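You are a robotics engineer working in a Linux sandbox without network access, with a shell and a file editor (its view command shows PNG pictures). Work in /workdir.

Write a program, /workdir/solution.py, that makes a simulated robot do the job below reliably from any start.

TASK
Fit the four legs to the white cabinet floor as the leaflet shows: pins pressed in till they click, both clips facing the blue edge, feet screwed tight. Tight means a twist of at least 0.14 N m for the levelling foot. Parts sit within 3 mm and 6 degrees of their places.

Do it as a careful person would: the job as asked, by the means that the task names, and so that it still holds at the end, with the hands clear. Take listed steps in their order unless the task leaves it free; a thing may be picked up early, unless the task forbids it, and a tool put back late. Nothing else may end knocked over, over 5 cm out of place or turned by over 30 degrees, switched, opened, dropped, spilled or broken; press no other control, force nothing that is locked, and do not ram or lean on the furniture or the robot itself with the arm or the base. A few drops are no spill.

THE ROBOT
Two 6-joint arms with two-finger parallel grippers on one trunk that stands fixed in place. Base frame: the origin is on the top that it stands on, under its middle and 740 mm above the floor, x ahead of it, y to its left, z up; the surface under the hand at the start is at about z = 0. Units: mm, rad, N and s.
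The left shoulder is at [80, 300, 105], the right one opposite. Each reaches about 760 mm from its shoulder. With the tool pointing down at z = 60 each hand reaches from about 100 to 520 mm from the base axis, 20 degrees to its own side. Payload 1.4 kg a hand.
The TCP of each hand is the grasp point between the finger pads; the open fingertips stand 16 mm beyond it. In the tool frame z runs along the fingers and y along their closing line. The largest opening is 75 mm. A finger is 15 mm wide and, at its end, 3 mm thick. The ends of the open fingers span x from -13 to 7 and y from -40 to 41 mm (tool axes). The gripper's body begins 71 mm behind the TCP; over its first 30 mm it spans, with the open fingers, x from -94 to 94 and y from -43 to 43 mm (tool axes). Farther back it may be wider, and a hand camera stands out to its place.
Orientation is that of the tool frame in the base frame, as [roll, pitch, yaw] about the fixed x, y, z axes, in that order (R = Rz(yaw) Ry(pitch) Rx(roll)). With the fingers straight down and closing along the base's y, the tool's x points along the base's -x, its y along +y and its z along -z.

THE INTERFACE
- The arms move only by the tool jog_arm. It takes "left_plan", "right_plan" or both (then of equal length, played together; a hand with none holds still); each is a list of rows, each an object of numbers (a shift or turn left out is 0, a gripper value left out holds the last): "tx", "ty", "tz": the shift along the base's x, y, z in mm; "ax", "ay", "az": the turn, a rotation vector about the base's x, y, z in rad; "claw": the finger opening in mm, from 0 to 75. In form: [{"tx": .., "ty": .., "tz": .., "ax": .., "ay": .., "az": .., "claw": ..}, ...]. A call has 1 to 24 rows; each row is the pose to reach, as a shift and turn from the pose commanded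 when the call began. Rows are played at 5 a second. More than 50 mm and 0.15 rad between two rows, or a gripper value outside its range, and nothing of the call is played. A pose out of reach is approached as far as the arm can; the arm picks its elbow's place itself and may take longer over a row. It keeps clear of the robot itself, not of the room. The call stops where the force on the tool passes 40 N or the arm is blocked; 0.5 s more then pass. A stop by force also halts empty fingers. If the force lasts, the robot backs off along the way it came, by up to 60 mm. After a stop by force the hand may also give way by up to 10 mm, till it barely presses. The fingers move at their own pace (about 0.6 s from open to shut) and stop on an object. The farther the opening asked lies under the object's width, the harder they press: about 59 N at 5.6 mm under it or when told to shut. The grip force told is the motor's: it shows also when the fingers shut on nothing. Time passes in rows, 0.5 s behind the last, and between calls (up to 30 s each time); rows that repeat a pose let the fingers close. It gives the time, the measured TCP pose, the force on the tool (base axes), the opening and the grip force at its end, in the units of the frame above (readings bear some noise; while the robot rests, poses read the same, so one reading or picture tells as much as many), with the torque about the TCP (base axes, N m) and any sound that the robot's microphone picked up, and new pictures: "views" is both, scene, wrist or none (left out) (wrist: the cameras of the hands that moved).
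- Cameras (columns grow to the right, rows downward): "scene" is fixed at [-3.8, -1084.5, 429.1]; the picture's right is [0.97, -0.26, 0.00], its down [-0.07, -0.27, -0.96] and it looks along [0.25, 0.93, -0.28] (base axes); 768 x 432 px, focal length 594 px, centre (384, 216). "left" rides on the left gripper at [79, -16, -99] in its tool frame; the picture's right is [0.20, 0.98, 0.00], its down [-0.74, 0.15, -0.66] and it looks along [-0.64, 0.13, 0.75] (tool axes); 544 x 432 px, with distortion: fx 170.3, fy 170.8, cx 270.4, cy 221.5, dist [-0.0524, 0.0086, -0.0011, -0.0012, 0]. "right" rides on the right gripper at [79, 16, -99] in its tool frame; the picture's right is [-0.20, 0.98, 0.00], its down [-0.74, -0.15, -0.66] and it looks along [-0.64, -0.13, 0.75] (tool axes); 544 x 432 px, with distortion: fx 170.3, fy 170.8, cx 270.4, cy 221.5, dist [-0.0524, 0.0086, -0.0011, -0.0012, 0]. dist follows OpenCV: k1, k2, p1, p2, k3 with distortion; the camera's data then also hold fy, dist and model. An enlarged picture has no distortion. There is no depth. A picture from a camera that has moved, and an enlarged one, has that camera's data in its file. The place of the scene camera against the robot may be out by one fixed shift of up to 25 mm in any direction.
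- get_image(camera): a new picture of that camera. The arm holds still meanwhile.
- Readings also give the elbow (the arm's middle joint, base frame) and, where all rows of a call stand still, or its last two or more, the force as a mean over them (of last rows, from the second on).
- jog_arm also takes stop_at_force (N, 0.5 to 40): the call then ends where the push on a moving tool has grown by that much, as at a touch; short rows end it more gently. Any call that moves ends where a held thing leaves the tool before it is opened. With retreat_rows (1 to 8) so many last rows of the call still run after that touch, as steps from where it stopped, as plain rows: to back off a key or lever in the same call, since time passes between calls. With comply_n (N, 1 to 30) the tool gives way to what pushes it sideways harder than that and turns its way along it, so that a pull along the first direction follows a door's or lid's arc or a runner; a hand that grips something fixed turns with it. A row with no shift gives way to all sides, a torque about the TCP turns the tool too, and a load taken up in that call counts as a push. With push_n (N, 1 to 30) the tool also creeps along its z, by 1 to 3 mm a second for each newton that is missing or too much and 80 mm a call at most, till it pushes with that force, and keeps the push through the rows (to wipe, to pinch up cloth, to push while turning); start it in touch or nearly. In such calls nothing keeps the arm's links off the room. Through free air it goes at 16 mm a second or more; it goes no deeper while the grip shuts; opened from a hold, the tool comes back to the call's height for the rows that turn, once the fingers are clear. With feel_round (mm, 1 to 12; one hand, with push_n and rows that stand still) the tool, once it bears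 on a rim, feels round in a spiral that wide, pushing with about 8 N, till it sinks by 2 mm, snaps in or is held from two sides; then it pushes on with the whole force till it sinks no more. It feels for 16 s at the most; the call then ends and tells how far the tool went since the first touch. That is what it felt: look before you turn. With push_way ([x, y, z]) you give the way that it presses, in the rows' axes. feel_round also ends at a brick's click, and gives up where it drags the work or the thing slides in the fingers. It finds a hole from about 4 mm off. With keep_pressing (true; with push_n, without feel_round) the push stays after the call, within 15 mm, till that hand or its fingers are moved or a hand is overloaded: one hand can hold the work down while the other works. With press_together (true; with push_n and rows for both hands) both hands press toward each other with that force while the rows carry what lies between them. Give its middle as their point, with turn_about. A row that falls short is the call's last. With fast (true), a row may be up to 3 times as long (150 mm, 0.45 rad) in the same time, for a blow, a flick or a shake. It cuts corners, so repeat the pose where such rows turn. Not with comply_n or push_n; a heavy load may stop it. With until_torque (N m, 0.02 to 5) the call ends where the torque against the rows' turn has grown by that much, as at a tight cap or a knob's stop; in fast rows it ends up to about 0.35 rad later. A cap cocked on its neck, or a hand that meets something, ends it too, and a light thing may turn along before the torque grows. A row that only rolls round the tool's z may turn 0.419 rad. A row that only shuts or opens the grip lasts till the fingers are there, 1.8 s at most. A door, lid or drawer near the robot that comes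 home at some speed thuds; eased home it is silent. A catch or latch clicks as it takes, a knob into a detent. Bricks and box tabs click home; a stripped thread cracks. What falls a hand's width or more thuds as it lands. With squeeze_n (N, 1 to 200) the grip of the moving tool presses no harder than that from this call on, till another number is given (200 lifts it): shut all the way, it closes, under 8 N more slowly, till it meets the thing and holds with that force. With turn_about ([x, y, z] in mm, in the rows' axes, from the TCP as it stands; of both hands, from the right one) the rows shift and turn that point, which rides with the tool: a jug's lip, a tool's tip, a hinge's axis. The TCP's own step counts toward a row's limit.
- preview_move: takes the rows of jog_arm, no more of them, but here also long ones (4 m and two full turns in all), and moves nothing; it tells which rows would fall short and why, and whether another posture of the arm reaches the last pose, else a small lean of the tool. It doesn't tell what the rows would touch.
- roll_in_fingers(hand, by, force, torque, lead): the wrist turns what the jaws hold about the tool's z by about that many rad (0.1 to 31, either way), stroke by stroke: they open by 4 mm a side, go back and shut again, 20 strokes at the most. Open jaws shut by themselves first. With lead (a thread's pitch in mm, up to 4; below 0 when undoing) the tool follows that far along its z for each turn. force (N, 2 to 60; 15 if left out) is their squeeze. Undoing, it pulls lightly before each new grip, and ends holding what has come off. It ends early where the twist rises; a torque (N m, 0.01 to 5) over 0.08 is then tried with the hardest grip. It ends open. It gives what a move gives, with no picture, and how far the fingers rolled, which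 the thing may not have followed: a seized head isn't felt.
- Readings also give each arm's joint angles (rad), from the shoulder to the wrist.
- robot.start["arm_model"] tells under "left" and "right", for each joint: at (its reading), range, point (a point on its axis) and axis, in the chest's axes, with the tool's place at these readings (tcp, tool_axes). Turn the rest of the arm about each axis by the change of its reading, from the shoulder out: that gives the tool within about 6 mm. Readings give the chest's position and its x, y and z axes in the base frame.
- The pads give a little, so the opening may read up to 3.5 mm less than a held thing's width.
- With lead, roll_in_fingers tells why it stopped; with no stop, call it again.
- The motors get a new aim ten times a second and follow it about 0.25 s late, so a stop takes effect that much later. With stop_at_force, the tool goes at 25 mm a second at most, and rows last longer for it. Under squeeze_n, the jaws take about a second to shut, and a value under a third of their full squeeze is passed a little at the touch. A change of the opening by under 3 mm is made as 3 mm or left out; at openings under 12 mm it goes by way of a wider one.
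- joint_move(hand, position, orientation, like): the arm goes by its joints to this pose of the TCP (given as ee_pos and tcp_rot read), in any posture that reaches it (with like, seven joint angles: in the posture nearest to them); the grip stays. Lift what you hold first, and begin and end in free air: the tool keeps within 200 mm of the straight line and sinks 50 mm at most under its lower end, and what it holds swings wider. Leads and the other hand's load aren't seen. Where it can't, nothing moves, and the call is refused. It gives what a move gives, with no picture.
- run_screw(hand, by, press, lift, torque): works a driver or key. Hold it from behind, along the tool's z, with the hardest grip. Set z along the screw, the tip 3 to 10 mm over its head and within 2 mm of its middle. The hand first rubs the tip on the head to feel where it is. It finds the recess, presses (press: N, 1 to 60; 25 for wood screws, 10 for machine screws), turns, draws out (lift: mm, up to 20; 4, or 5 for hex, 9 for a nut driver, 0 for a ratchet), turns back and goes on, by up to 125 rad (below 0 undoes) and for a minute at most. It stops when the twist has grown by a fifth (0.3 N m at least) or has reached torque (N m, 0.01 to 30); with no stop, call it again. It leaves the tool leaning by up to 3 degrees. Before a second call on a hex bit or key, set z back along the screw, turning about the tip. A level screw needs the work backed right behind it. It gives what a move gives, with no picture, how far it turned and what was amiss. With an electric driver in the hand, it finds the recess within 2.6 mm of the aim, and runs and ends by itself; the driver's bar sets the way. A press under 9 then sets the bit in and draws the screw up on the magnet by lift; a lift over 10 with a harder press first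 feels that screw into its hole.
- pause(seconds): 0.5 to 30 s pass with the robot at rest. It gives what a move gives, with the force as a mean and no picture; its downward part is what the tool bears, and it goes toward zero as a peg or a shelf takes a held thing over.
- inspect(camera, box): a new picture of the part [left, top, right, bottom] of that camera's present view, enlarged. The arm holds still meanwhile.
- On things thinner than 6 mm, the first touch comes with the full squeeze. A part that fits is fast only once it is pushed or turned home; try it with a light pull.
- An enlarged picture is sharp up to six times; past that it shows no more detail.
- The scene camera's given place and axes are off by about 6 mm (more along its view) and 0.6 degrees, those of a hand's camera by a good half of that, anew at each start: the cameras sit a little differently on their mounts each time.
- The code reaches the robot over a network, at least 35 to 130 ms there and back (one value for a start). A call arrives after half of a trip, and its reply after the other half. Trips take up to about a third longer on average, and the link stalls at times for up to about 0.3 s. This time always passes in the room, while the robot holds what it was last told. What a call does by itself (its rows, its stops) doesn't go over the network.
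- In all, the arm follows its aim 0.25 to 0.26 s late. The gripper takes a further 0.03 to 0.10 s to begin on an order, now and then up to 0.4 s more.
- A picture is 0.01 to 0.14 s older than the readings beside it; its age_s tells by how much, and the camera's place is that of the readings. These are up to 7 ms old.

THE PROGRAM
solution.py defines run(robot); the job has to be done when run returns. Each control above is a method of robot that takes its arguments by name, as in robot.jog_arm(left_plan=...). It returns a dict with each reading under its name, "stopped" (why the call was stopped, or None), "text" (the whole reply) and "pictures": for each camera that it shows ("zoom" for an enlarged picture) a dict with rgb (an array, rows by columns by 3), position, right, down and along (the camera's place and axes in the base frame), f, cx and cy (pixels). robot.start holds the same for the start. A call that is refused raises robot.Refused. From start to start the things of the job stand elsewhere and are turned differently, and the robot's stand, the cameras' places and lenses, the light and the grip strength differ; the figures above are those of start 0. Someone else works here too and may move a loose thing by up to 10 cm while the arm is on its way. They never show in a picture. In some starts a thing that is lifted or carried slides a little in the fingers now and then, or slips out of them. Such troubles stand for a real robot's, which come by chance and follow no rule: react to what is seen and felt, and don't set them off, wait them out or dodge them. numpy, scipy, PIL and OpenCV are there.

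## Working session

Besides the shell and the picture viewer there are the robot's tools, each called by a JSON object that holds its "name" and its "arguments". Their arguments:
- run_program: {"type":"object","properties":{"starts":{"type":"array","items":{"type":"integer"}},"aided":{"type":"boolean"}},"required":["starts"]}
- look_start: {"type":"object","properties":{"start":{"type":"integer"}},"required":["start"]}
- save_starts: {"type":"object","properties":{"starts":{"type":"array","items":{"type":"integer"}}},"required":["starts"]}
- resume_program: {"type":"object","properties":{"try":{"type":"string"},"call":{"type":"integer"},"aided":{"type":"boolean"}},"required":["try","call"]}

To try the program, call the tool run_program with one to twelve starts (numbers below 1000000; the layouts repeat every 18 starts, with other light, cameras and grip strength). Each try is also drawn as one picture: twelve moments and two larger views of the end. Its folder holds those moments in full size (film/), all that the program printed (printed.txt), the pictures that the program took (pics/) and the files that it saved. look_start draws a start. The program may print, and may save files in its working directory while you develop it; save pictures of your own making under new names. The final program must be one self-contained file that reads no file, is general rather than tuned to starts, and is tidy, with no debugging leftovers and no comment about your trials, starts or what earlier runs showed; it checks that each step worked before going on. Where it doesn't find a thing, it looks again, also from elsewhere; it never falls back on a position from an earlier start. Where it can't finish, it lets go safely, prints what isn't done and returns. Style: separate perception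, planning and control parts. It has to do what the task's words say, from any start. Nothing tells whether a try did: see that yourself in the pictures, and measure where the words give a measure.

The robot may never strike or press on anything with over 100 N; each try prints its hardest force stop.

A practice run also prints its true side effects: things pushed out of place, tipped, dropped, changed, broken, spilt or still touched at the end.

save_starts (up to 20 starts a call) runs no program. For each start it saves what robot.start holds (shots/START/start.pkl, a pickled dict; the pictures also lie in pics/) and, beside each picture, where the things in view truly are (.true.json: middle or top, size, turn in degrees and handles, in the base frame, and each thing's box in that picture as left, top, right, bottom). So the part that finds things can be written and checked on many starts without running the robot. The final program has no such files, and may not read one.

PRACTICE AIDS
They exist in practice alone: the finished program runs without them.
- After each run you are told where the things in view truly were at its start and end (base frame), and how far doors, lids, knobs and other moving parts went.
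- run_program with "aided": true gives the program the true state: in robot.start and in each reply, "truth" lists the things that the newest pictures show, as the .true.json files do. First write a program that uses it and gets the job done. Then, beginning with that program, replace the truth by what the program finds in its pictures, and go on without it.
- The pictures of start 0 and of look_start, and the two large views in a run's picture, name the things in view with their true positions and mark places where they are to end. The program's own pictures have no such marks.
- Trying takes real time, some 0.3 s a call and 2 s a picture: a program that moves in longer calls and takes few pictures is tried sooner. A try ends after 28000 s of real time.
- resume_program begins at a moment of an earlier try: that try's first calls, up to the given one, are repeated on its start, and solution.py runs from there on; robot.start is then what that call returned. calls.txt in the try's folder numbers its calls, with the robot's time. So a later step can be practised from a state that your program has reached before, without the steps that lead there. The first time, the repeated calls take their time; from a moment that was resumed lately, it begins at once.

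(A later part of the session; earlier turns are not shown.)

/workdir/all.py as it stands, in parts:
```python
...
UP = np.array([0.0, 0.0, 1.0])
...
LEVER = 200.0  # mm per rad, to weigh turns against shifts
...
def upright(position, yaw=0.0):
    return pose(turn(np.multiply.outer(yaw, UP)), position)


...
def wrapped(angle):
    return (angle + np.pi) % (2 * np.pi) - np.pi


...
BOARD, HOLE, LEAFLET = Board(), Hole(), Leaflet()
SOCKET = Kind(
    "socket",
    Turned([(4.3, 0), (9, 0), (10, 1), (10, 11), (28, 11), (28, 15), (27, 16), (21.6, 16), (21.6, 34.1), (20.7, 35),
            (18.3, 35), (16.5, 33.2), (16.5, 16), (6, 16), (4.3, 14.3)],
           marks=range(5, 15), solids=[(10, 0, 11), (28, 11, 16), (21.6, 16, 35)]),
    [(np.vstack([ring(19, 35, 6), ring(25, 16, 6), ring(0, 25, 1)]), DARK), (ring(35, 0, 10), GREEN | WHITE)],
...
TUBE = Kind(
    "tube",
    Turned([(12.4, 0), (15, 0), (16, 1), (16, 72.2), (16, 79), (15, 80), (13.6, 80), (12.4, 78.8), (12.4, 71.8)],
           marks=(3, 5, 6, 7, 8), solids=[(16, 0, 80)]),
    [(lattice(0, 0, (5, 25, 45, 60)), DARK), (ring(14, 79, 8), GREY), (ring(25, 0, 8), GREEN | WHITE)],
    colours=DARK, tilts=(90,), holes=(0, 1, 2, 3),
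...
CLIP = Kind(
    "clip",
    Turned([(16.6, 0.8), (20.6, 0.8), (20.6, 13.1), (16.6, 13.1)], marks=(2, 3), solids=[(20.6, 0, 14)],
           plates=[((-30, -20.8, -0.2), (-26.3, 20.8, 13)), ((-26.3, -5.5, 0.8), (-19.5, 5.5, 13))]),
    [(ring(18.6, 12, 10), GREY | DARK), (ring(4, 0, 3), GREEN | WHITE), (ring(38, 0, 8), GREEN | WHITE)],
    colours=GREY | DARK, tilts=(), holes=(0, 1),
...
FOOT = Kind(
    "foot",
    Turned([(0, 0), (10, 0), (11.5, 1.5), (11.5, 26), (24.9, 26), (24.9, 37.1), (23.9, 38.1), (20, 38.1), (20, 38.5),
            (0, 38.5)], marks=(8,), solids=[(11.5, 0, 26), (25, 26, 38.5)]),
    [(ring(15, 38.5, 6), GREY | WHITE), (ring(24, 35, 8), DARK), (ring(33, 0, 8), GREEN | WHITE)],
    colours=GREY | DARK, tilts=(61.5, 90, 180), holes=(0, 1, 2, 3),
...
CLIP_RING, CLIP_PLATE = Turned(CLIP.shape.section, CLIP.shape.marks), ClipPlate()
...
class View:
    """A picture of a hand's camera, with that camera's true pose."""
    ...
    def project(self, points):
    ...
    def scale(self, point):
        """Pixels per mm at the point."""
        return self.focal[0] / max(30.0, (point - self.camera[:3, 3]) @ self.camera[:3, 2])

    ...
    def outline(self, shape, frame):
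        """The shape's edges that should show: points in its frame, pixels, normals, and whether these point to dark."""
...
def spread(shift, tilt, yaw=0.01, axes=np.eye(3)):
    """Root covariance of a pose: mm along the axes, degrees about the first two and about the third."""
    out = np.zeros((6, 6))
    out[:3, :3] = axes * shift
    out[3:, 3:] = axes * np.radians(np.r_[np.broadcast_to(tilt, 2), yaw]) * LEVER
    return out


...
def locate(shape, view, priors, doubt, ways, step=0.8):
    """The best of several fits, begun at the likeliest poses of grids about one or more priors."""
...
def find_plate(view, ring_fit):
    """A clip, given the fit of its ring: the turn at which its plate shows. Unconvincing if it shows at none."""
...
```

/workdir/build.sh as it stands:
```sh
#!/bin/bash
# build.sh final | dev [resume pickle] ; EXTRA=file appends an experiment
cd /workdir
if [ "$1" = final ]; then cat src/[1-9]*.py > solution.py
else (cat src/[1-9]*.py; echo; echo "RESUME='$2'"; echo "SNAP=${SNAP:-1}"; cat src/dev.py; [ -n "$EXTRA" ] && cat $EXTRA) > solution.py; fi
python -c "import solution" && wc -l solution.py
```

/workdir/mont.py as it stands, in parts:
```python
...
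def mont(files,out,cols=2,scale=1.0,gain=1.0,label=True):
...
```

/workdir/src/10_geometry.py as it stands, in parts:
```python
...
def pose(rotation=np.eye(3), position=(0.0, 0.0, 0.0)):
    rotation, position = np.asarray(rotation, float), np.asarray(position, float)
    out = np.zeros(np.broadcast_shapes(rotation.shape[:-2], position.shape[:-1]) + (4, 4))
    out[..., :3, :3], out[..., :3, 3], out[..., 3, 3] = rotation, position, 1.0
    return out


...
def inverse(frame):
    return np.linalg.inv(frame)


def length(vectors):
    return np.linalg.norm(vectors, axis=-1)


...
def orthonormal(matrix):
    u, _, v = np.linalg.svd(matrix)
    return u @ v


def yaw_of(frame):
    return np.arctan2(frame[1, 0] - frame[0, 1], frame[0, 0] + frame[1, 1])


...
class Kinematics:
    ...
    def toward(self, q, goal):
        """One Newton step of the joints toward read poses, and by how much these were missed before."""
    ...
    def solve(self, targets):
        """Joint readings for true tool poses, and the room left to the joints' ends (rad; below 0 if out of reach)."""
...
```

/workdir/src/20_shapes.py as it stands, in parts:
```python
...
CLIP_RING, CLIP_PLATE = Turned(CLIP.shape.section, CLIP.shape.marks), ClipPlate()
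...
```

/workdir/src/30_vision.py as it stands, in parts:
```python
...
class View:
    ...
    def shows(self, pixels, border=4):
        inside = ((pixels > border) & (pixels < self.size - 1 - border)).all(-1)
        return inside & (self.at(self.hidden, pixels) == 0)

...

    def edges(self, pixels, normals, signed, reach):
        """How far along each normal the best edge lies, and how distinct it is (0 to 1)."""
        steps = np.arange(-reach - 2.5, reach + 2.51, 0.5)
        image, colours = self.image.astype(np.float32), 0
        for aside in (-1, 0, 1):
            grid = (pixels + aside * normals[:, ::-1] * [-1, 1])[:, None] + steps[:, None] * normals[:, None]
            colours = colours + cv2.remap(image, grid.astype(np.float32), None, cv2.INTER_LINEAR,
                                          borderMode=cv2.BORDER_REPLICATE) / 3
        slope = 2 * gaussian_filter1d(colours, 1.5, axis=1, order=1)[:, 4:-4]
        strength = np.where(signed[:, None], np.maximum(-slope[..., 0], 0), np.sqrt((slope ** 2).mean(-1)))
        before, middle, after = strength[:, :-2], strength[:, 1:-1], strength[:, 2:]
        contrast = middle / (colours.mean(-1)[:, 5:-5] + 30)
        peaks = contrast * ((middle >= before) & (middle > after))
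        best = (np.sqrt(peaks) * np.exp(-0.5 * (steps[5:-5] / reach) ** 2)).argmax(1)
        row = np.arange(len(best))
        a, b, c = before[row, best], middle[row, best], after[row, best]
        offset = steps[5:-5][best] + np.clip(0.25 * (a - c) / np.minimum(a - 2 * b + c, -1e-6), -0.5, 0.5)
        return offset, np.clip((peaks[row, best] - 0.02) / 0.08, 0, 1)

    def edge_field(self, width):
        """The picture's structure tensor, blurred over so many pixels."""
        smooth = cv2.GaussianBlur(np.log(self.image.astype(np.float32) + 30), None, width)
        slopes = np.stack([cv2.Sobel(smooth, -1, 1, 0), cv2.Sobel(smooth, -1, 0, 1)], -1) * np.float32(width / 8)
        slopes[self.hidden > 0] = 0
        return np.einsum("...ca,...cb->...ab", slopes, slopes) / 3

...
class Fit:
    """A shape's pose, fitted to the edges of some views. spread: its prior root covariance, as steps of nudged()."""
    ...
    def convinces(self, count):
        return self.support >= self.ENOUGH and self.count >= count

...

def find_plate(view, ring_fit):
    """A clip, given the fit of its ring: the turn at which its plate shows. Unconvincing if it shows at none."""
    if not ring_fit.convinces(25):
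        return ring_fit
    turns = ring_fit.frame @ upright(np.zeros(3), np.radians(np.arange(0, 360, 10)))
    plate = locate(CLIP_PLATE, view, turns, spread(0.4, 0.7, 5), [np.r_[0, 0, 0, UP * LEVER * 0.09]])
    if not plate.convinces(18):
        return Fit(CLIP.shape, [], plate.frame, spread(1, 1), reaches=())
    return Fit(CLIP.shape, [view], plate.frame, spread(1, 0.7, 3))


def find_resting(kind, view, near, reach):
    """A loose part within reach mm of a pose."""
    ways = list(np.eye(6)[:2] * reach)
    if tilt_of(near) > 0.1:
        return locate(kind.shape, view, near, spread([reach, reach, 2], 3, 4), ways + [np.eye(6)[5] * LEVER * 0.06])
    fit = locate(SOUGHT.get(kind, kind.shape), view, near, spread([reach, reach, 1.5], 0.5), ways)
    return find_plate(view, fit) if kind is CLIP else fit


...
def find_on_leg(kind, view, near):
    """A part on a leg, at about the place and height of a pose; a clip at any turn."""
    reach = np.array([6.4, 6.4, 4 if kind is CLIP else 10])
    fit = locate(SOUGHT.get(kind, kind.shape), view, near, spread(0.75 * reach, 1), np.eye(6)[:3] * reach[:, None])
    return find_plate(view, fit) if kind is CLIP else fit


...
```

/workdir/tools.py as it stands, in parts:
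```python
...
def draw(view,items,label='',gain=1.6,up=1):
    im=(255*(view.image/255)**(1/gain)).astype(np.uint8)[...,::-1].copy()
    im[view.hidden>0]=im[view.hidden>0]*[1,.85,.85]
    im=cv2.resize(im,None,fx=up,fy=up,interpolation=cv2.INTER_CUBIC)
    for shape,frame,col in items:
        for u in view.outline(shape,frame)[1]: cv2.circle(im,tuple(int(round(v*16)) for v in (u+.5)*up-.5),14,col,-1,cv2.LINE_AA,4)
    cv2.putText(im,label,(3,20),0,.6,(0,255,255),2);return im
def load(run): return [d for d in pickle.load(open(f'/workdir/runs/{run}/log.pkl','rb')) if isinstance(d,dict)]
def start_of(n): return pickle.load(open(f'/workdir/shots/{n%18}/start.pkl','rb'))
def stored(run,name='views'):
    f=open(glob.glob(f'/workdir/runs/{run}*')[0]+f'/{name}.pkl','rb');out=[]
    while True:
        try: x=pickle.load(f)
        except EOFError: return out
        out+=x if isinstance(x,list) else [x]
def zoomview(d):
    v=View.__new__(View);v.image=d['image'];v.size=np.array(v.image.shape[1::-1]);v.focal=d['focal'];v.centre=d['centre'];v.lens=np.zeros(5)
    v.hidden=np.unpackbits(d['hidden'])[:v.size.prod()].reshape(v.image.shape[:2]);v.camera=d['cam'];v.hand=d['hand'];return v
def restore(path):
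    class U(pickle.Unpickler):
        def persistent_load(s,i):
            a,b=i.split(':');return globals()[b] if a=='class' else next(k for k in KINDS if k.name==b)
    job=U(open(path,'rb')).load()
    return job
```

```bash
cd /workdir; ./build.sh final; cmp solution.py old/final_v11.py && echo "final restored"; grep -v '^ *~' runs/037_start537/out.txt | grep -i "clip\|plate\|calibrate" | cut -c1-190 | tail -32; echo ======; grep -v '^ *~' runs/037_start549/out.txt | grep -v "wide\|-> view\|look_down\|visit" | cut -c1-170 | sed -n '1,200p' | grep -i "pin\|foot\|calibrate\|LOOSE" | head -70
```

```text
2283 solution.py
final restored
 calibrate left [c10 t16 r23]
  calibrate 1 [322.2 272.1   0. ]y-7
  calibrate 2 [320.9 270.6   0. ]y-7
  calibrate 3 [320.8 271.    0. ]y-7
  calibrate 4 [320.8 271.5   0. ]y-7
  calibrate 5 [320.3 267.5   0. ]y-7
  calibrate 6 [320.2 267.    0. ]y-7
  calibrate 7 [320.4 267.3   0. ]y-7
  calibrate 8 [320.3 267.5   0. ]y-7
  proposals clip 280,-48 292,76 464,380 252,76 276,-8 296,116 364,-108 488,308 64,8 116,256 48,52 456,324 2.0s
  examine clip [280. -48.   0.] [c65 t79 r140]
   v040 clip sup 0.70 n 168 at [281.6 -45.9  -0.2] y-0 d [ 1.6  2.1 -0.2 -0.3  0.2 -0. ] 0.2s clip:[264, -48] z[0, 14] t0 y-103
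   v041 plate sup 0.89 n 64 at [281.6 -45.7  -0.3] y-12 d [-0.   0.1 -0.1  0.1  0.1 -2.4] 0.4s 
  examine clip [292.  76.   0.] [c68 t83 r146]
   v042 clip sup 0.74 n 180 at [293.2  76.5  -0.8] y-0 d [-2.8  0.5 -0.8 -0.3  0.  -0. ] 0.2s clip:[276, 72] z[0, 14] t0 y-86
   v043 plate sup 0.72 n 52 at [293.2  76.4  -0.7] y5 d [ 0.1 -0.1  0.1  0.   0.   4.6] 0.4s 
 TRUTH socket[222,475,18]t0y-95 tube[371,461,40]t0y-82 clip[276,72,7]t0y-86 tube[390,535,40]t0y-88 clip[264,-48,7]t0y-103 socket[310,462,18]t0y-87 tube[442,491,40]t0y-84 socket[288,557,18]t0
 LOOSE (tube@[397.8 541.7   0. ] tube@[379.5 466.6   0. ] tube@[451.1 496.9   0. ] tube@[489.6 578.5   0. ] socket@[319.2 467.3   0. ]) [('tube', [398.0, 542.0, 0.0]), ('tube', [380.0, 467.0
======
 calibrate left [c10 t15 r22]
  calibrate 1 [336.3 173.6   0. ]y-5
  calibrate 2 [328.7 172.1   0. ]y-8
  calibrate 3 [329.  172.4   0. ]y-8
  calibrate 4 [327.6 171.1   0. ]y-8
  calibrate 5 [327.2 170.8   0. ]y-8
  calibrate 6 [327.1 170.7   0. ]y-8
  calibrate 7 [327.  170.9   0. ]y-8
 calibrate right [c20 t32 r46]
  calibrate 1 [327.  170.9   0. ]y-8
  calibrate 2 [327.  170.9   0. ]y-8
  calibrate 3 [327.  170.9   0. ]y-8
  calibrate 4 [327.  170.9   0. ]y-8
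  calibrate 5 [327.  170.9   0. ]y-8
  calibrate 6 [327.  170.9   0. ]y-8
  proposals foot 440,-36 352,-32 356,-116 500,-112 480,372 108,316 2.8s
  examine foot [440. -36.   0.] [c80 t124 r198]
   v044 foot sup 0.69 n 159 at [438.7 -36.2   1.1]  d [-1.3 -0.2  1.1  0.1 -0.   0. ] 0.2s foot:[343, -44] z[0, 39] t0 y-97
  examine foot [352. -32.   0.] [c83 t133 r209]
   v045 foot sup 0.79 n 178 at [351.1 -35.6   0.9]  d [-0.9 -1.6  0.9 -0.1  0.1  0. ] 0.2s foot:[343, -44] z[0, 39] t0 y-97
  examine foot [ 356. -116.    0.] [c84 t133 r210]
   v047 foot sup 0.80 n 185 at [ 354.4 -115.7    1.1]  d [ 2.4 -5.7  1.1 -0.3  0.  -0. ] 0.2s foot:[346, -124] z[0, 39] t0 y-75
  examine foot [ 500. -112.    0.] [c87 t135 r216]
   v049 foot sup 0.71 n 166 at [ 503.9 -116.4    0.8]  d [ 1.9 -0.4  0.8 -0.5 -0.2  0. ] 0.2s foot:[346, -124] z[0, 39] t0 y-75
  proposals pin 208,-12 200,-104 200,-148 204,-56 212,-36 216,-132 212,-84 188,-72 200,8 2.1s
  examine pin [208. -12.   0.] [c90 t137 r223]
   v051 pin sup 0.64 n 106 at [203.3  -8.3   5.5]  d [-4.7  3.7  0.5 -0.4  0.9 -0. ] 0.2s pin:[195, -16] z[5, 49] t0 y-90
  examine pin [ 200. -104.    0.] [c93 t143 r233]
   v052 pin sup 0.68 n 110 at [ 204.2 -101.1    5. ]  d [ 0.2 -5.1  0.  -0.7  0.  -0. ] 0.2s pin:[195, -108] z[5, 49] t0 y-90
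  examine pin [ 200. -148.    0.] [c94 t143 r235]
   v053 pin sup 0.80 n 128 at [ 202.7 -144.9    7.5]  d [-3.3 -4.9  2.5  0.5  0.6  0. ] 0.1s pin:[195, -108] z[5, 49] t0 y-90
  examine pin [204. -56.   0.] [c95 t143 r236]
   v054 pin sup 0.62 n 102 at [204.1 -54.6   5.3]  d [-7.9  3.4  0.3 -0.6 -0.1 -0. ] 0.2s pin:[195, -62] z[5, 49] t0 y-90
 LOOSE (tube@[382.2 381.5   0. ] tube@[376.2 473.2   0. ] tube@[453.5 479.6   0. ] socket@[301.5 376.1   0. ] socket@[160.2 380.9   0. ]) [('tube', [382.0, 382.0, 0.0]), 
```

```bash
cd /workdir; cat runs/036_start537/pics/087_zoom.json; echo; ls runs/037_start537/*.pkl; sed -n 1,40p tools.py; grep -n "CLIP_RING\|CLIP_PLATE\|SOUGHT\|CLIP = \|CLIP_" src/20_shapes.py | head -20; grep -n "def " src/10_geometry.py
```

```text
{"position": [221.7, 30.0, 228.1], "right": [-0.5464, 0.8371, 0.0268], "down": [0.6672, 0.4157, 0.6181], "along": [0.5063, 0.3556, -0.7857], "f": 838.3, "cx": 255.3, "cy": 545.7, "age_s": 0.028}
runs/037_start537/job0069.pkl
runs/037_start537/jogs.pkl
runs/037_start537/moves.pkl
runs/037_start537/views.pkl
import pickle,sys,time,glob,json
exec(compile(''.join(open(f).read() for f in sorted(glob.glob('/workdir/src/[1-9]*.py'))),'/workdir/all.py','exec'));open('/workdir/all.py','w').write(''.join(open(f).read() for f in sorted(glob.glob('/workdir/src/[1-9]*.py'))))
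from mont import mont
np.set_printoptions(precision=2,suppress=True,linewidth=190,legacy='1.25')
NM={'socket':'leg socket','pin':'locking pin','tube':'leg tube','clip':'toe kick clip','foot':'levelling foot'}
def draw(view,items,label='',gain=1.6,up=1):
    im=(255*(view.image/255)**(1/gain)).astype(np.uint8)[...,::-1].copy()
    im[view.hidden>0]=im[view.hidden>0]*[1,.85,.85]
    im=cv2.resize(im,None,fx=up,fy=up,interpolation=cv2.INTER_CUBIC)
    for shape,frame,col in items:
        for u in view.outline(shape,frame)[1]: cv2.circle(im,tuple(int(round(v*16)) for v in (u+.5)*up-.5),14,col,-1,cv2.LINE_AA,4)
    cv2.putText(im,label,(3,20),0,.6,(0,255,255),2);return im
def load(run): return [d for d in pickle.load(open(f'/workdir/runs/{run}/log.pkl','rb')) if isinstance(d,dict)]
def start_of(n): return pickle.load(open(f'/workdir/shots/{n%18}/start.pkl','rb'))
def stored(run,name='views'):
    f=open(glob.glob(f'/workdir/runs/{run}*')[0]+f'/{name}.pkl','rb');out=[]
    while True:
        try: x=pickle.load(f)
        except EOFError: return out
        out+=x if isinstance(x,list) else [x]
def zoomview(d):
    v=View.__new__(View);v.image=d['image'];v.size=np.array(v.image.shape[1::-1]);v.focal=d['focal'];v.centre=d['centre'];v.lens=np.zeros(5)
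    v.hidden=np.unpackbits(d['hidden'])[:v.size.prod()].reshape(v.image.shape[:2]);v.camera=d['cam'];v.hand=d['hand'];return v
def restore(path):
    class U(pickle.Unpickler):
        def persistent_load(s,i):
            a,b=i.split(':');return globals()[b] if a=='class' else next(k for k in KINDS if k.name==b)
    job=U(open(path,'rb')).load()
    return job
217:CLIP = Kind(
234:TUBE_OVER_CLIP = [np.vstack([ring(16, 32), ring(16, 80)])]
235:CLIP_FACE = 30.0  # from the ring's axis to the outside of its plate
236:CLIP_RING, CLIP_PLATE = Turned(CLIP.shape.section, CLIP.shape.marks), ClipPlate()
237:SOUGHT = {PIN: PIN_HEAD, CLIP: CLIP_RING}  # by which these are found when upright
27:def turn(vector):
31:def turn_vector(matrix):
35:def pose(rotation=np.eye(3), position=(0.0, 0.0, 0.0)):
42:def upright(position, yaw=0.0):
46:def shifted(frame, shift):
50:def nudged(frame, step):
55:def difference(a, b):
61:def carry(frame, points):
65:def inverse(frame):
69:def length(vectors):
73:def unit(vectors):
77:def gap_to_segment(points, start, end):
83:def orthonormal(matrix):
88:def yaw_of(frame):
92:def tilt_of(frame):
96:def bearing(vectors):
100:def wrapped(angle):
104:def hand_axes(yaw, lean=0.0):
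110:def in_batches(function, rows, size):
114:def gauss_newton(residual, x, rounds, step=1e-3):
132:    def __init__(self, start, side):
147:    def set_errors(self, errors):
152:    def links(self, q):
161:    def joint_lines(self, links):
166:    def bent(self, q):
179:    def read_pose(self, q):
182:    def true_links(self, q):
185:    def true_pose(self, q):
188:    def strain(self, q, force, point):
195:    def room(self, q):
199:    def toward(self, q, goal):
209:    def solve(self, targets):
219:    def _closed_form(self, goal):
230:        def flat(point):
```

```bash
cd /workdir; sed -n 128,186p src/10_geometry.py; cat > t40.py <<'E'
from tools import *
job=restore('runs/037_start537/job0069.pkl');sc=job.scene;arm=job.arms[0];K=arm.kinematics
st=start_of(537);p=st['pictures']['left']
T=pose(Rotation.from_euler('xyz',st['left_tcp_rot']).as_matrix(),st['left_ee_pos'])
M=inverse(T)@pose(np.array([p['right'],p['down'],p['along']]).T,p['position'])
def view_of(n,run='036_start537'):
    f=glob.glob(f'runs/{run}/pics/{n:03d}_*.json')[0];j=json.load(open(f));j['rgb']=cv2.imread(f[:-4]+'png')[...,::-1]
    C=pose(orthonormal(np.array([j['right'],j['down'],j['along']]).T),j['position'])@inverse(M)
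    q=K.toward(K.solve(C)[0],C)[0]
    return View(j,K,q)
clips=[p for p in sc.loose if p.kind is CLIP]
if __name__=='__main__':
  ims=[]
  for n in 79,87,88,89,90,240,241,310,311,586,590,595,621:
    v=view_of(n);part=min(clips,key=lambda p:length(v.project(p.place)-v.size/2))
    ways=list(np.eye(6)[:2]*12);r=locate(CLIP_RING,v,part.frame,spread([12,12,1.5],.5),ways);f=find_plate(v,r)
    print(n,part.place,'ring %.2f %d'%(r.support,r.count),r.frame[:3,3],'all %.2f %d'%(f.support,f.count),'yaw %.0f'%np.degrees(yaw_of(f.frame)),'scale %.1f'%v.scale(part.place))
    ims.append(draw(v,[(CLIP.shape,f.frame,(0,0,255))],f'{n} {r.support:.2f} {f.support:.2f}',gain=1.2))
  mont(ims,'pics/a.png',5,.6)
E
python3 t40.py
```

```text
    EXPECTED = np.array([0, 0.5, 1.1, 0, 0, 0] + [0.1, 0, 1.9, 2.2] + [0] * 6 + [0, 0, 0, 0, -2.2, 0])
    SPREAD = np.array([2.5, 1.5, 2, 10, 8, 10] + [0.1, 0.1, 0.6, 0.6] + [2.3] * 3 + [1.1] * 3
                      + [18, 10, 3, 0.8, 0.6, 0.4])

    def __init__(self, start, side):
        model, chest = start["arm_model"][side], np.array(start["chest position"], float)
        self.sign = 1.0 if side == "left" else -1.0
        self.home = np.array(model["at"])[self.JOINTS]
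        self.limits = np.array(model["range"])[self.JOINTS]
        self.points = np.array(model["point"])[self.JOINTS] + chest
        self.axes = unit(np.array(model["axis"])[self.JOINTS])
        self.tool = pose(orthonormal(np.array(model["tool_axes"]).T), np.array(model["tcp"]) + chest)
        self.base = self.points[0, :2]
        self.cross = np.cross(self.axes[:, None], np.eye(3)).transpose(0, 2, 1)
        s = self.sign
        view = np.array([[0.204 * s, 0.979, 0], [-0.738, 0.153 * s, -0.657], [-0.643, 0.134 * s, 0.754]])
        self.nominal_mount = pose(orthonormal(view.T), [79, -16 * s, -99])
        self.set_errors(self.EXPECTED)

    def set_errors(self, errors):
        self.errors = errors
        self.mount = nudged(self.nominal_mount, errors[10:16])
        self.stand = nudged(pose(position=self.points[0]), errors[16:]) @ pose(position=-self.points[0])

    def links(self, q):
        """How each link is displaced from its place at the start, for joint angles q."""
        angle = (np.asarray(q) - self.home)[..., None, None]
        spin = np.eye(3) + np.sin(angle) * self.cross + (1 - np.cos(angle)) * (self.cross @ self.cross)
        out = pose(spin, self.points - (spin @ self.points[..., None])[..., 0])
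        for i in range(1, 6):
            out[..., i, :, :] = out[..., i - 1, :, :] @ out[..., i, :, :]
        return out

    def joint_lines(self, links):
        spin = links[..., :3, :3]
        return ((spin @ self.points[..., None])[..., 0] + links[..., :3, 3],
                (spin @ self.axes[..., None])[..., 0])

    def bent(self, q):
        """The angles that the joints truly stand at when they read q."""
        links = self.links(q)
        p, a = self.joint_lines(links)
        tcp = (links[..., 5, :, :] @ self.tool)[..., :3, 3]
        centres = np.stack([(p[..., 1, :] + p[..., 2, :]) / 2, (p[..., 2, :] + p[..., 3, :]) / 2,
                            p[..., 4, :], 0.7 * p[..., 5, :] + 0.3 * tcp], -2)
        borne = np.array([[1.4, 1, 0.45, 1], [0, 1, 0.45, 1], [0, 0, 0.45, 1], [0, 0, 0, 1]]) * 9.81e-3
        moment = borne @ centres - borne.sum(1)[:, None] * p[..., 1:5, :]
        out = q + self.errors[:6] / LEVER
        out[..., 1:5] += (np.cross(moment, -UP) * a[..., 1:5, :]).sum(-1) * self.errors[6:10] / LEVER
        return out

    def read_pose(self, q):
        return self.links(q)[..., 5, :, :] @ self.tool

    def true_links(self, q):
        return self.stand @ self.links(self.bent(q))

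    def true_pose(self, q):
        return self.true_links(q)[..., 5, :, :] @ self.tool
79 [281.61 -45.83   0.2 ] ring 0.69 168 [280.62 -47.18  -0.35] all 0.76 231 yaw -12 scale 3.8
87 [293.16  76.54   0.2 ] ring 0.70 170 [291.72  73.13  -0.47] all 0.00 0 yaw 5 scale 3.7
88 [293.16  76.54   0.2 ] ring 0.78 190 [291.73  73.19  -0.6 ] all 0.00 0 yaw 5 scale 2.5
89 [293.16  76.54   0.2 ] ring 0.74 181 [291.55  73.06  -0.33] all 0.00 0 yaw 5 scale 3.1
90 [293.16  76.54   0.2 ] ring 0.81 198 [291.65  73.16  -0.73] all 0.00 0 yaw 4 scale 2.0
240 [293.16  76.54   0.2 ] ring 0.69 168 [292.38  72.79  -1.05] all 0.00 0 yaw 5 scale 3.6
241 [293.16  76.54   0.2 ] ring 0.80 193 [292.39  73.09  -0.79] all 0.00 0 yaw 5 scale 2.5
310 [293.16  76.54   0.2 ] ring 0.72 175 [293.04  75.05  -0.16] all 0.70 213 yaw 5 scale 3.7
311 [293.16  76.54   0.2 ] ring 0.80 194 [292.89  74.97  -0.42] all 0.78 238 yaw 5 scale 2.6
586 [293.16  76.54   0.2 ] ring 0.77 185 [291.65  72.88  -0.55] all 0.00 0 yaw 5 scale 4.2
590 [293.16  76.54   0.2 ] ring 0.64 156 [293.24  73.98  -0.92] all 0.66 199 yaw 5 scale 3.6
595 [281.61 -45.83   0.2 ] ring 0.60 144 [281.1  -47.31   0.1 ] all 0.59 181 yaw -12 scale 4.2
621 [293.16  76.54   0.2 ] ring 0.73 176 [292.47  73.42  -0.53] all 0.67 205 yaw 5 scale 4.2
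```

View /workdir/pics/a.png

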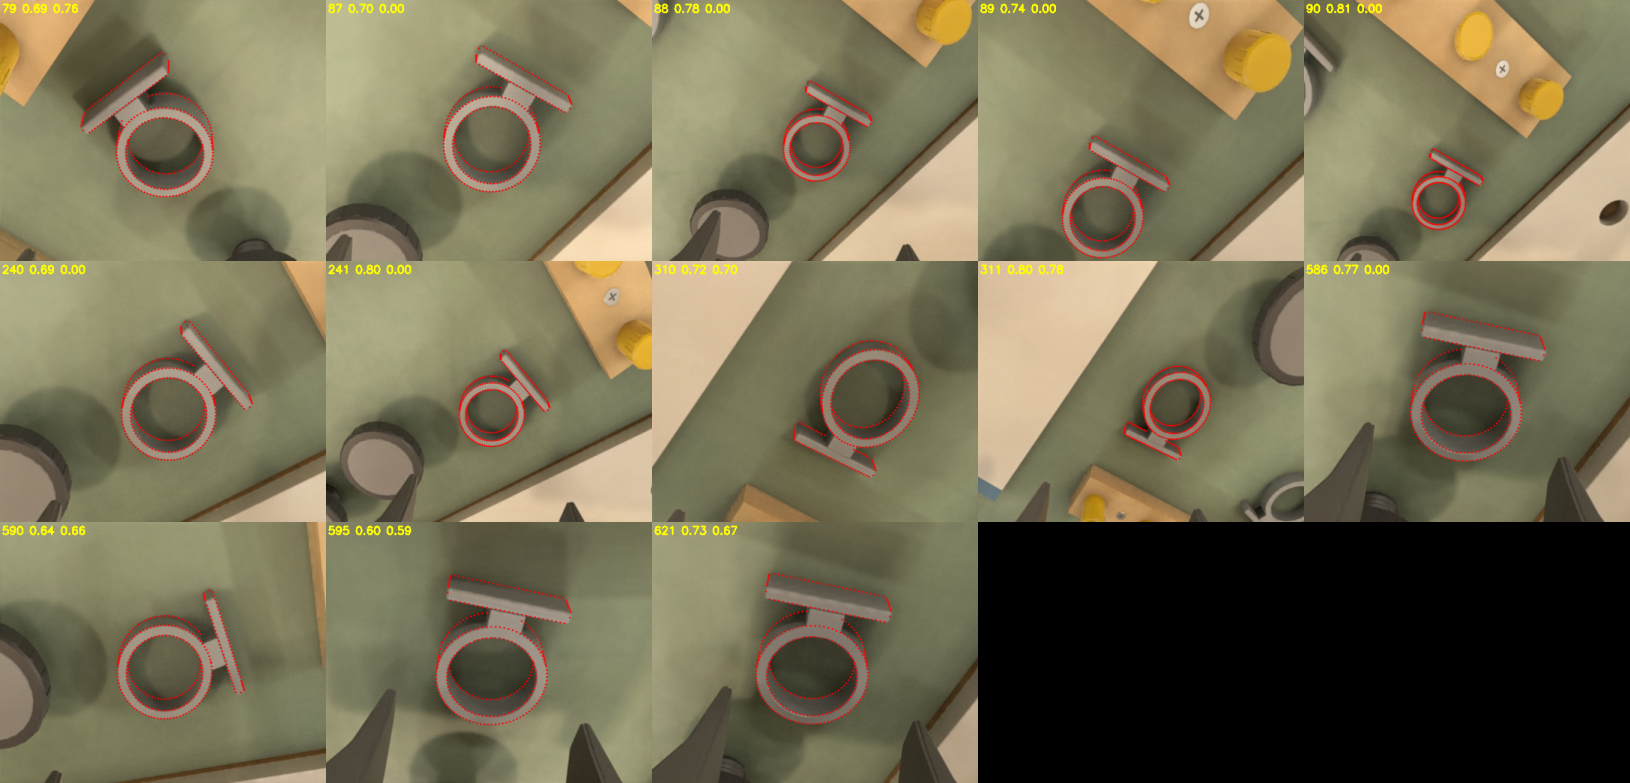

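```bash
cd /workdir; grep -n "class ClipPlate" -A32 src/20_shapes.py; nproc; cat > t41.py <<'E'
from t40 import *
for n in 79,87,88,89,90,240,241,310,311,586,590,595,621:
    v=view_of(n);part=min(clips,key=lambda p:length(v.project(p.place)-v.size/2))
    r=locate(CLIP_RING,v,part.frame,spread([12,12,1.5],.5),list(np.eye(6)[:2]*12))
    ang=np.radians(np.arange(0,360,10));turns=r.frame@upright(np.zeros(3),ang);way=[np.r_[0,0,0,UP*LEVER*.09]]
    p=locate(CLIP_PLATE,v,turns,spread(.4,.7,5),way)
    o=locate(CLIP_PLATE,v,turns[np.abs(wrapped(ang+yaw_of(r.frame)-yaw_of(p.frame)))>.5],spread(.4,.7,5),way)
    print(n,'plate %.2f %d other %.2f %d'%(p.support,p.count,o.support,o.count))
E
python3 t41.py; grep -h " plate sup" runs/0{29,30,32}_*/out.txt | awk '{print $4}' | sort -n | awk '{a[NR]=$1} END{print NR; for(i=1;i<=30;i++) printf a[i]" "; print ""; print a[int(NR*.05)],a[int(NR*.1)],a[int(NR*.25)],a[int(NR*.5)]}'; for k in socket pin tube clip foot hole; do echo -n "$k: "; grep -h "v[0-9]* $k sup" runs/0{29,30,32}_*/out.txt | awk '{print $4}' | awk '{h[int($1*20)]++} END{for(i=0;i<=20;i++) printf "%d ",h[i]; print ""}'; done
```

```text
145:class ClipPlate:
146-    """The plate of a clip without its ring."""
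147-
148-    def contours(self, eye):
149-        points, tangents, darker = CLIP.shape.contours(eye)
150-        keep = points[:, 0] < -CLIP.shape.radius - 2
151-        return points[keep], tangents[keep], darker[keep]
152-
153-
154-@dataclass(eq=False)
155-class Kind:
156-    """A kind of part. Heights are those of its lowest point, above the table."""
157-    name: str
158-    shape: Turned
159-    patches: list  # points of the standing part and around it, with the colours that they show
160-    colours: int
161-    tilts: tuple  # degrees, at which it comes to rest when it has fallen over
162-    holes: tuple  # the legs that get one
163-    width: float  # between the fingers
164-    hold: float  # where the pads take it, above its lowest point
165-    clear: float  # as it just passes over the leg
166-    entry: float  # as it meets the mouth that it goes into
167-    seat: float  # when it is home
168-    top: float  # the opening that sets the fingertips on its top
169-    host: "Kind" = None
170-    rest: float = 0.0  # as it is laid out
171-
172-    def bounds(self, margin):
173-        """Points around the part, however it is turned about its axis, a margin outside it."""
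174-        radius = length(self.shape.corners[:, :2]).max() + margin
175-        return np.vstack([ring(radius, -margin / 2), ring(radius, self.shape.height + margin / 2)])
176-
177-    def standing(self, places):
2
79 plate 0.82 59 other 0.15 8
87 plate 0.37 26 other 0.00 0
88 plate 0.39 27 other 0.07 4
89 plate 0.33 23 other 0.00 0
90 plate 0.40 28 other 0.00 0
240 plate 0.34 24 other 0.01 0
241 plate 0.40 28 other 0.00 0
310 plate 0.60 36 other 0.13 8
311 plate 0.69 42 other 0.13 8
586 plate 0.44 31 other 0.00 0
590 plate 0.79 56 other 0.16 9
595 plate 0.56 40 other 0.14 8
621 plate 0.50 35 other 0.04 2
401
0.30 0.37 0.41 0.41 0.45 0.45 0.47 0.48 0.48 0.50 0.50 0.50 0.50 0.50 0.50 0.50 0.51 0.52 0.53 0.53 0.53 0.54 0.54 0.54 0.55 0.55 0.55 0.56 0.56 0.56 
0.53 0.58 0.67 0.77
socket: 9 0 0 0 0 7 1 0 0 0 0 9 57 147 325 288 58 1 0 0 0 
pin: 0 1 0 0 0 0 0 0 0 3 9 34 57 66 110 130 117 49 1 0 0 
tube: 3 5 2 0 1 0 0 1 0 1 1 2 21 55 130 228 201 118 28 1 0 
clip: 82 134 39 10 9 5 0 0 0 6 6 26 78 129 118 93 15 1 0 0 0 
foot: 2 1 0 1 1 0 2 1 2 1 1 3 15 63 106 168 292 197 55 3 0 
hole: 0 0 0 0 0 0 0 0 0 0 0 5 12 19 21 17 23 14 19 17 1 
```

```bash
cd /workdir; cat > t42.py <<'E'
import sys
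from t40 import *
import inspect as I,textwrap
src=open('src/30_vision.py').read();a=src.index('    def edges(');b=src.index('    def edge_field(')
def patch(g):
    code=textwrap.dedent(src[a:b]).replace("np.sqrt((slope ** 2).mean(-1))",f"np.sqrt(slope.mean(-1) ** 2 + {g*g} * slope.var(-1))")
    ns={};exec(code,View.edges.__globals__,ns);View.edges=ns['edges']
SH={'socket':SOCKET.shape,'tube':TUBE.shape,'foot':FOOT.shape,'hole':HOLE,'plate':CLIP_PLATE}
if __name__=='__main__':
  if sys.argv[1]=='a':
    for g in 1,2,3,4:
      patch(g);out=[]
      for n in 79,87,88,89,90,240,241,310,311,586,590,595,621:
        v=view_of(n);part=min(clips,key=lambda p:length(v.project(p.place)-v.size/2))
        r=locate(CLIP_RING,v,part.frame,spread([12,12,1.5],.5),list(np.eye(6)[:2]*12))
        ang=np.radians(np.arange(0,360,10));turns=r.frame@upright(np.zeros(3),ang);way=[np.r_[0,0,0,UP*LEVER*.09]]
        p=locate(CLIP_PLATE,v,turns,spread(.4,.7,5),way)
        o=locate(CLIP_PLATE,v,turns[np.abs(wrapped(ang+yaw_of(r.frame)-yaw_of(p.frame)))>.5],spread(.4,.7,5),way)
        out.append((r.support,p.support,o.support))
      print(g);print(np.array(out).T)
E
python3 t42.py a
```

```text
1
[[0.7  0.7  0.78 0.74 0.81 0.69 0.8  0.72 0.8  0.77 0.64 0.6  0.73]
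 [0.82 0.37 0.39 0.33 0.4  0.34 0.4  0.6  0.69 0.44 0.79 0.56 0.5 ]
 [0.15 0.   0.07 0.   0.   0.01 0.   0.13 0.13 0.   0.16 0.14 0.04]]
2
[[0.7  0.7  0.78 0.75 0.82 0.69 0.8  0.74 0.81 0.77 0.65 0.61 0.73]
 [0.84 0.38 0.39 0.35 0.41 0.36 0.41 0.62 0.73 0.47 0.8  0.58 0.53]
 [0.15 0.   0.09 0.   0.   0.01 0.09 0.13 0.13 0.   0.15 0.14 0.04]]
3
[[0.7  0.72 0.8  0.77 0.82 0.7  0.8  0.75 0.81 0.78 0.66 0.63 0.73]
 [0.88 0.41 0.42 0.39 0.46 0.4  0.47 0.68 0.77 0.54 0.79 0.62 0.6 ]
 [0.15 0.01 0.1  0.   0.   0.06 0.09 0.14 0.14 0.   0.15 0.15 0.  ]]
4
[[0.72 0.74 0.81 0.78 0.82 0.71 0.81 0.76 0.82 0.78 0.68 0.65 0.74]
 [0.91 0.47 0.48 0.47 0.51 0.48 0.54 0.75 0.8  0.65 0.8  0.67 0.67]
 [0.15 0.08 0.12 0.   0.   0.   0.1  0.15 0.14 0.   0.15 0.15 0.01]]
```

```bash
cd /workdir; cat > t43.py <<'E'
from t40 import *
ims=[]
for n in 87,240,586:
    v=view_of(n);part=min(clips,key=lambda p:length(v.project(p.place)-v.size/2))
    r=locate(CLIP_RING,v,part.frame,spread([12,12,1.5],.5),list(np.eye(6)[:2]*12))
    turns=r.frame@upright(np.zeros(3),np.radians(np.arange(0,360,10)))
    p=locate(CLIP_PLATE,v,turns,spread(.4,.7,5),[np.r_[0,0,0,UP*LEVER*.09]])
    pts,px,nr,sg=v.outline(CLIP_PLATE,p.frame);miss,w=v.edges(px,nr,sg,1.5)
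    c=px.mean(0).astype(int)-[120,80];im=cv2.resize(v.image[c[1]:c[1]+160,c[0]:c[0]+240,::-1],None,fx=2.2,fy=2.2,interpolation=cv2.INTER_CUBIC);raw=im.copy()
    for u,m,k in zip(px,miss,w): cv2.circle(im,tuple(((u-c+.5)*2.2).astype(int)),2,(0,255,0) if k>.3 and abs(m)<.8 else (0,0,255) if k<=.3 else (255,0,0),-1)
    ims.append(np.vstack([raw,im]));print(n,'weak',(w<=.3).sum(),'off',((w>.3)&(abs(miss)>=.8)).sum(),'of',len(w),'signed',sg.sum())
mont(ims,'pics/a.png',3,1)
E
python3 t43.py
```

```text
87 weak 38 off 8 of 72 signed 0
240 weak 40 off 9 of 72 signed 0
586 weak 42 off 0 of 72 signed 0
```

View /workdir/pics/a.png

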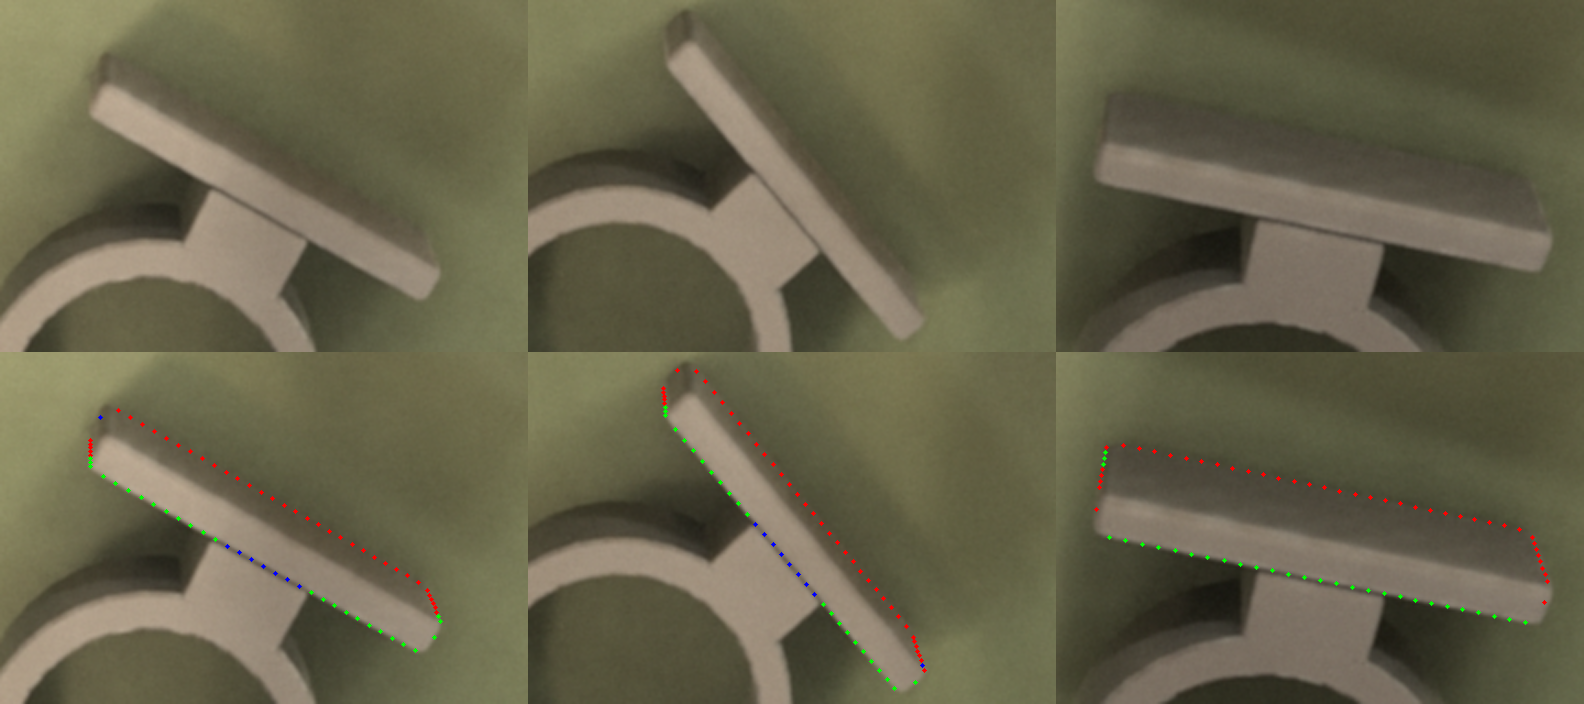

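```bash
cd /workdir; python3 - <<'E'
f='src/30_vision.py';s=open(f).read()
def sub(a,b):
    global s
    assert s.count(a)==1,a
    s=s.replace(a,b)
sub('''def find_plate(view, ring_fit):
    """A clip, given the fit of its ring: the turn at which its plate shows. Unconvincing if it shows at none."""
''','''def find_plate(view, ring_fit, share):
    """A clip, given the fit of its ring: the turn at which its plate shows. Unconvincing if it shows at none.

    share: how much of the plate's outline must lie on edges; against the table, only its top may stand out.
    """
''')
sub('''    if not plate.convinces(18):
''','''    if plate.support < share or plate.count < 18:
''')
sub('''spread([reach, reach, 1.5], 0.5), ways)
    return find_plate(view, fit) if''','''spread([reach, reach, 1.5], 0.5), ways)
    return find_plate(view, fit, Fit.CHANCE) if''')
sub('''np.eye(6)[:3] * reach[:, None])
    return find_plate(view, fit) if''','''np.eye(6)[:3] * reach[:, None])
    return find_plate(view, fit, Fit.ENOUGH) if''')
open(f,'w').write(s)
E
cat > t44.py <<'E'
from t40 import *
for n in 79,87,88,89,90,240,241,310,311,586,590,595,621:
    v=view_of(n);part=min(clips,key=lambda p:length(v.project(p.place)-v.size/2));f=find_resting(CLIP,v,part.frame,9)
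    print(n,f.convinces(50),'%.2f'%f.support,'yaw %.0f'%np.degrees(yaw_of(f.frame)),end='; ')
print()
import collections
tally=collections.Counter();errs=[]
for run in sorted(glob.glob('runs/029_*')+glob.glob('runs/030_*')+glob.glob('runs/032_*')):
    for d in stored(run[5:]):
        if d['name']!='clip' or d['prior'][2,3]>12 or np.ndim(d['priors'])!=2 or len(d['ways'])!=2: continue
        v=zoomview(d);reach=float(np.abs(d['ways']).max());f=find_resting(CLIP,v,d['prior'],reach)
        board=[x for x in d['truth'] if x['name']=='cabinet floor'];real=d['support']>=.45
        tally['ring seen' if real else 'no ring','accepted' if f.convinces(50) else 'rejected']+=1
        c=[x for x in d['truth'] if x['name']=='toe kick clip']
        if f.convinces(50) and c:
            x=min(c,key=lambda x:length(np.array(x['centre'][:2])-f.frame[:2,3]));far=length(np.array(x['centre'][:2])-f.frame[:2,3])
            if far<40: errs.append(abs(np.degrees(wrapped(yaw_of(f.frame)-np.radians(x['yaw']+90)))))
            else: print('far from listed clips',run,d['n'],round(far),'%.2f'%f.support)
        elif real and not f.convinces(50): print('rejected',run,d['n'],'%.2f'%d['support'])
print(tally,len(errs),np.sort(errs)[-5:])
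E
python3 t44.py; ./build.sh final; diff solution.py old/final_v11.py; awk 'length>120' solution.py | wc -l
```

```text
79 True 0.76 yaw -12; 87 True 0.62 yaw 4; 88 True 0.73 yaw 4; 89 True 0.67 yaw 4; 90 True 0.74 yaw 4; 240 True 0.63 yaw 4; 241 True 0.72 yaw 4; 310 True 0.70 yaw 5; 311 True 0.78 yaw 5; 586 True 0.71 yaw 5; 590 True 0.66 yaw 5; 595 True 0.59 yaw -12; 621 True 0.67 yaw 5; 
Counter({('ring seen', 'accepted'): 215, ('no ring', 'rejected'): 194}) 215 [1.31 1.33 1.49 1.66 1.69]
2286 solution.py
793,797c793,794
< def find_plate(view, ring_fit, share):
<     """A clip, given the fit of its ring: the turn at which its plate shows. Unconvincing if it shows at none.
< 
<     share: how much of the plate's outline must lie on edges; against the table, only its top may stand out.
<     """
---
> def find_plate(view, ring_fit):
>     """A clip, given the fit of its ring: the turn at which its plate shows. Unconvincing if it shows at none."""
802c799
<     if plate.support < share or plate.count < 18:
---
>     if not plate.convinces(18):
813c810
<     return find_plate(view, fit, Fit.CHANCE) if kind is CLIP else fit
---
>     return find_plate(view, fit) if kind is CLIP else fit
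834c831
<     return find_plate(view, fit, Fit.ENOUGH) if kind is CLIP else fit
---
>     return find_plate(view, fit) if kind is CLIP else fit
0
```

```bash
cd /workdir; cp solution.py old/final_v12.py; grep -c "pickle\|truth" solution.py
```

```text
0
```

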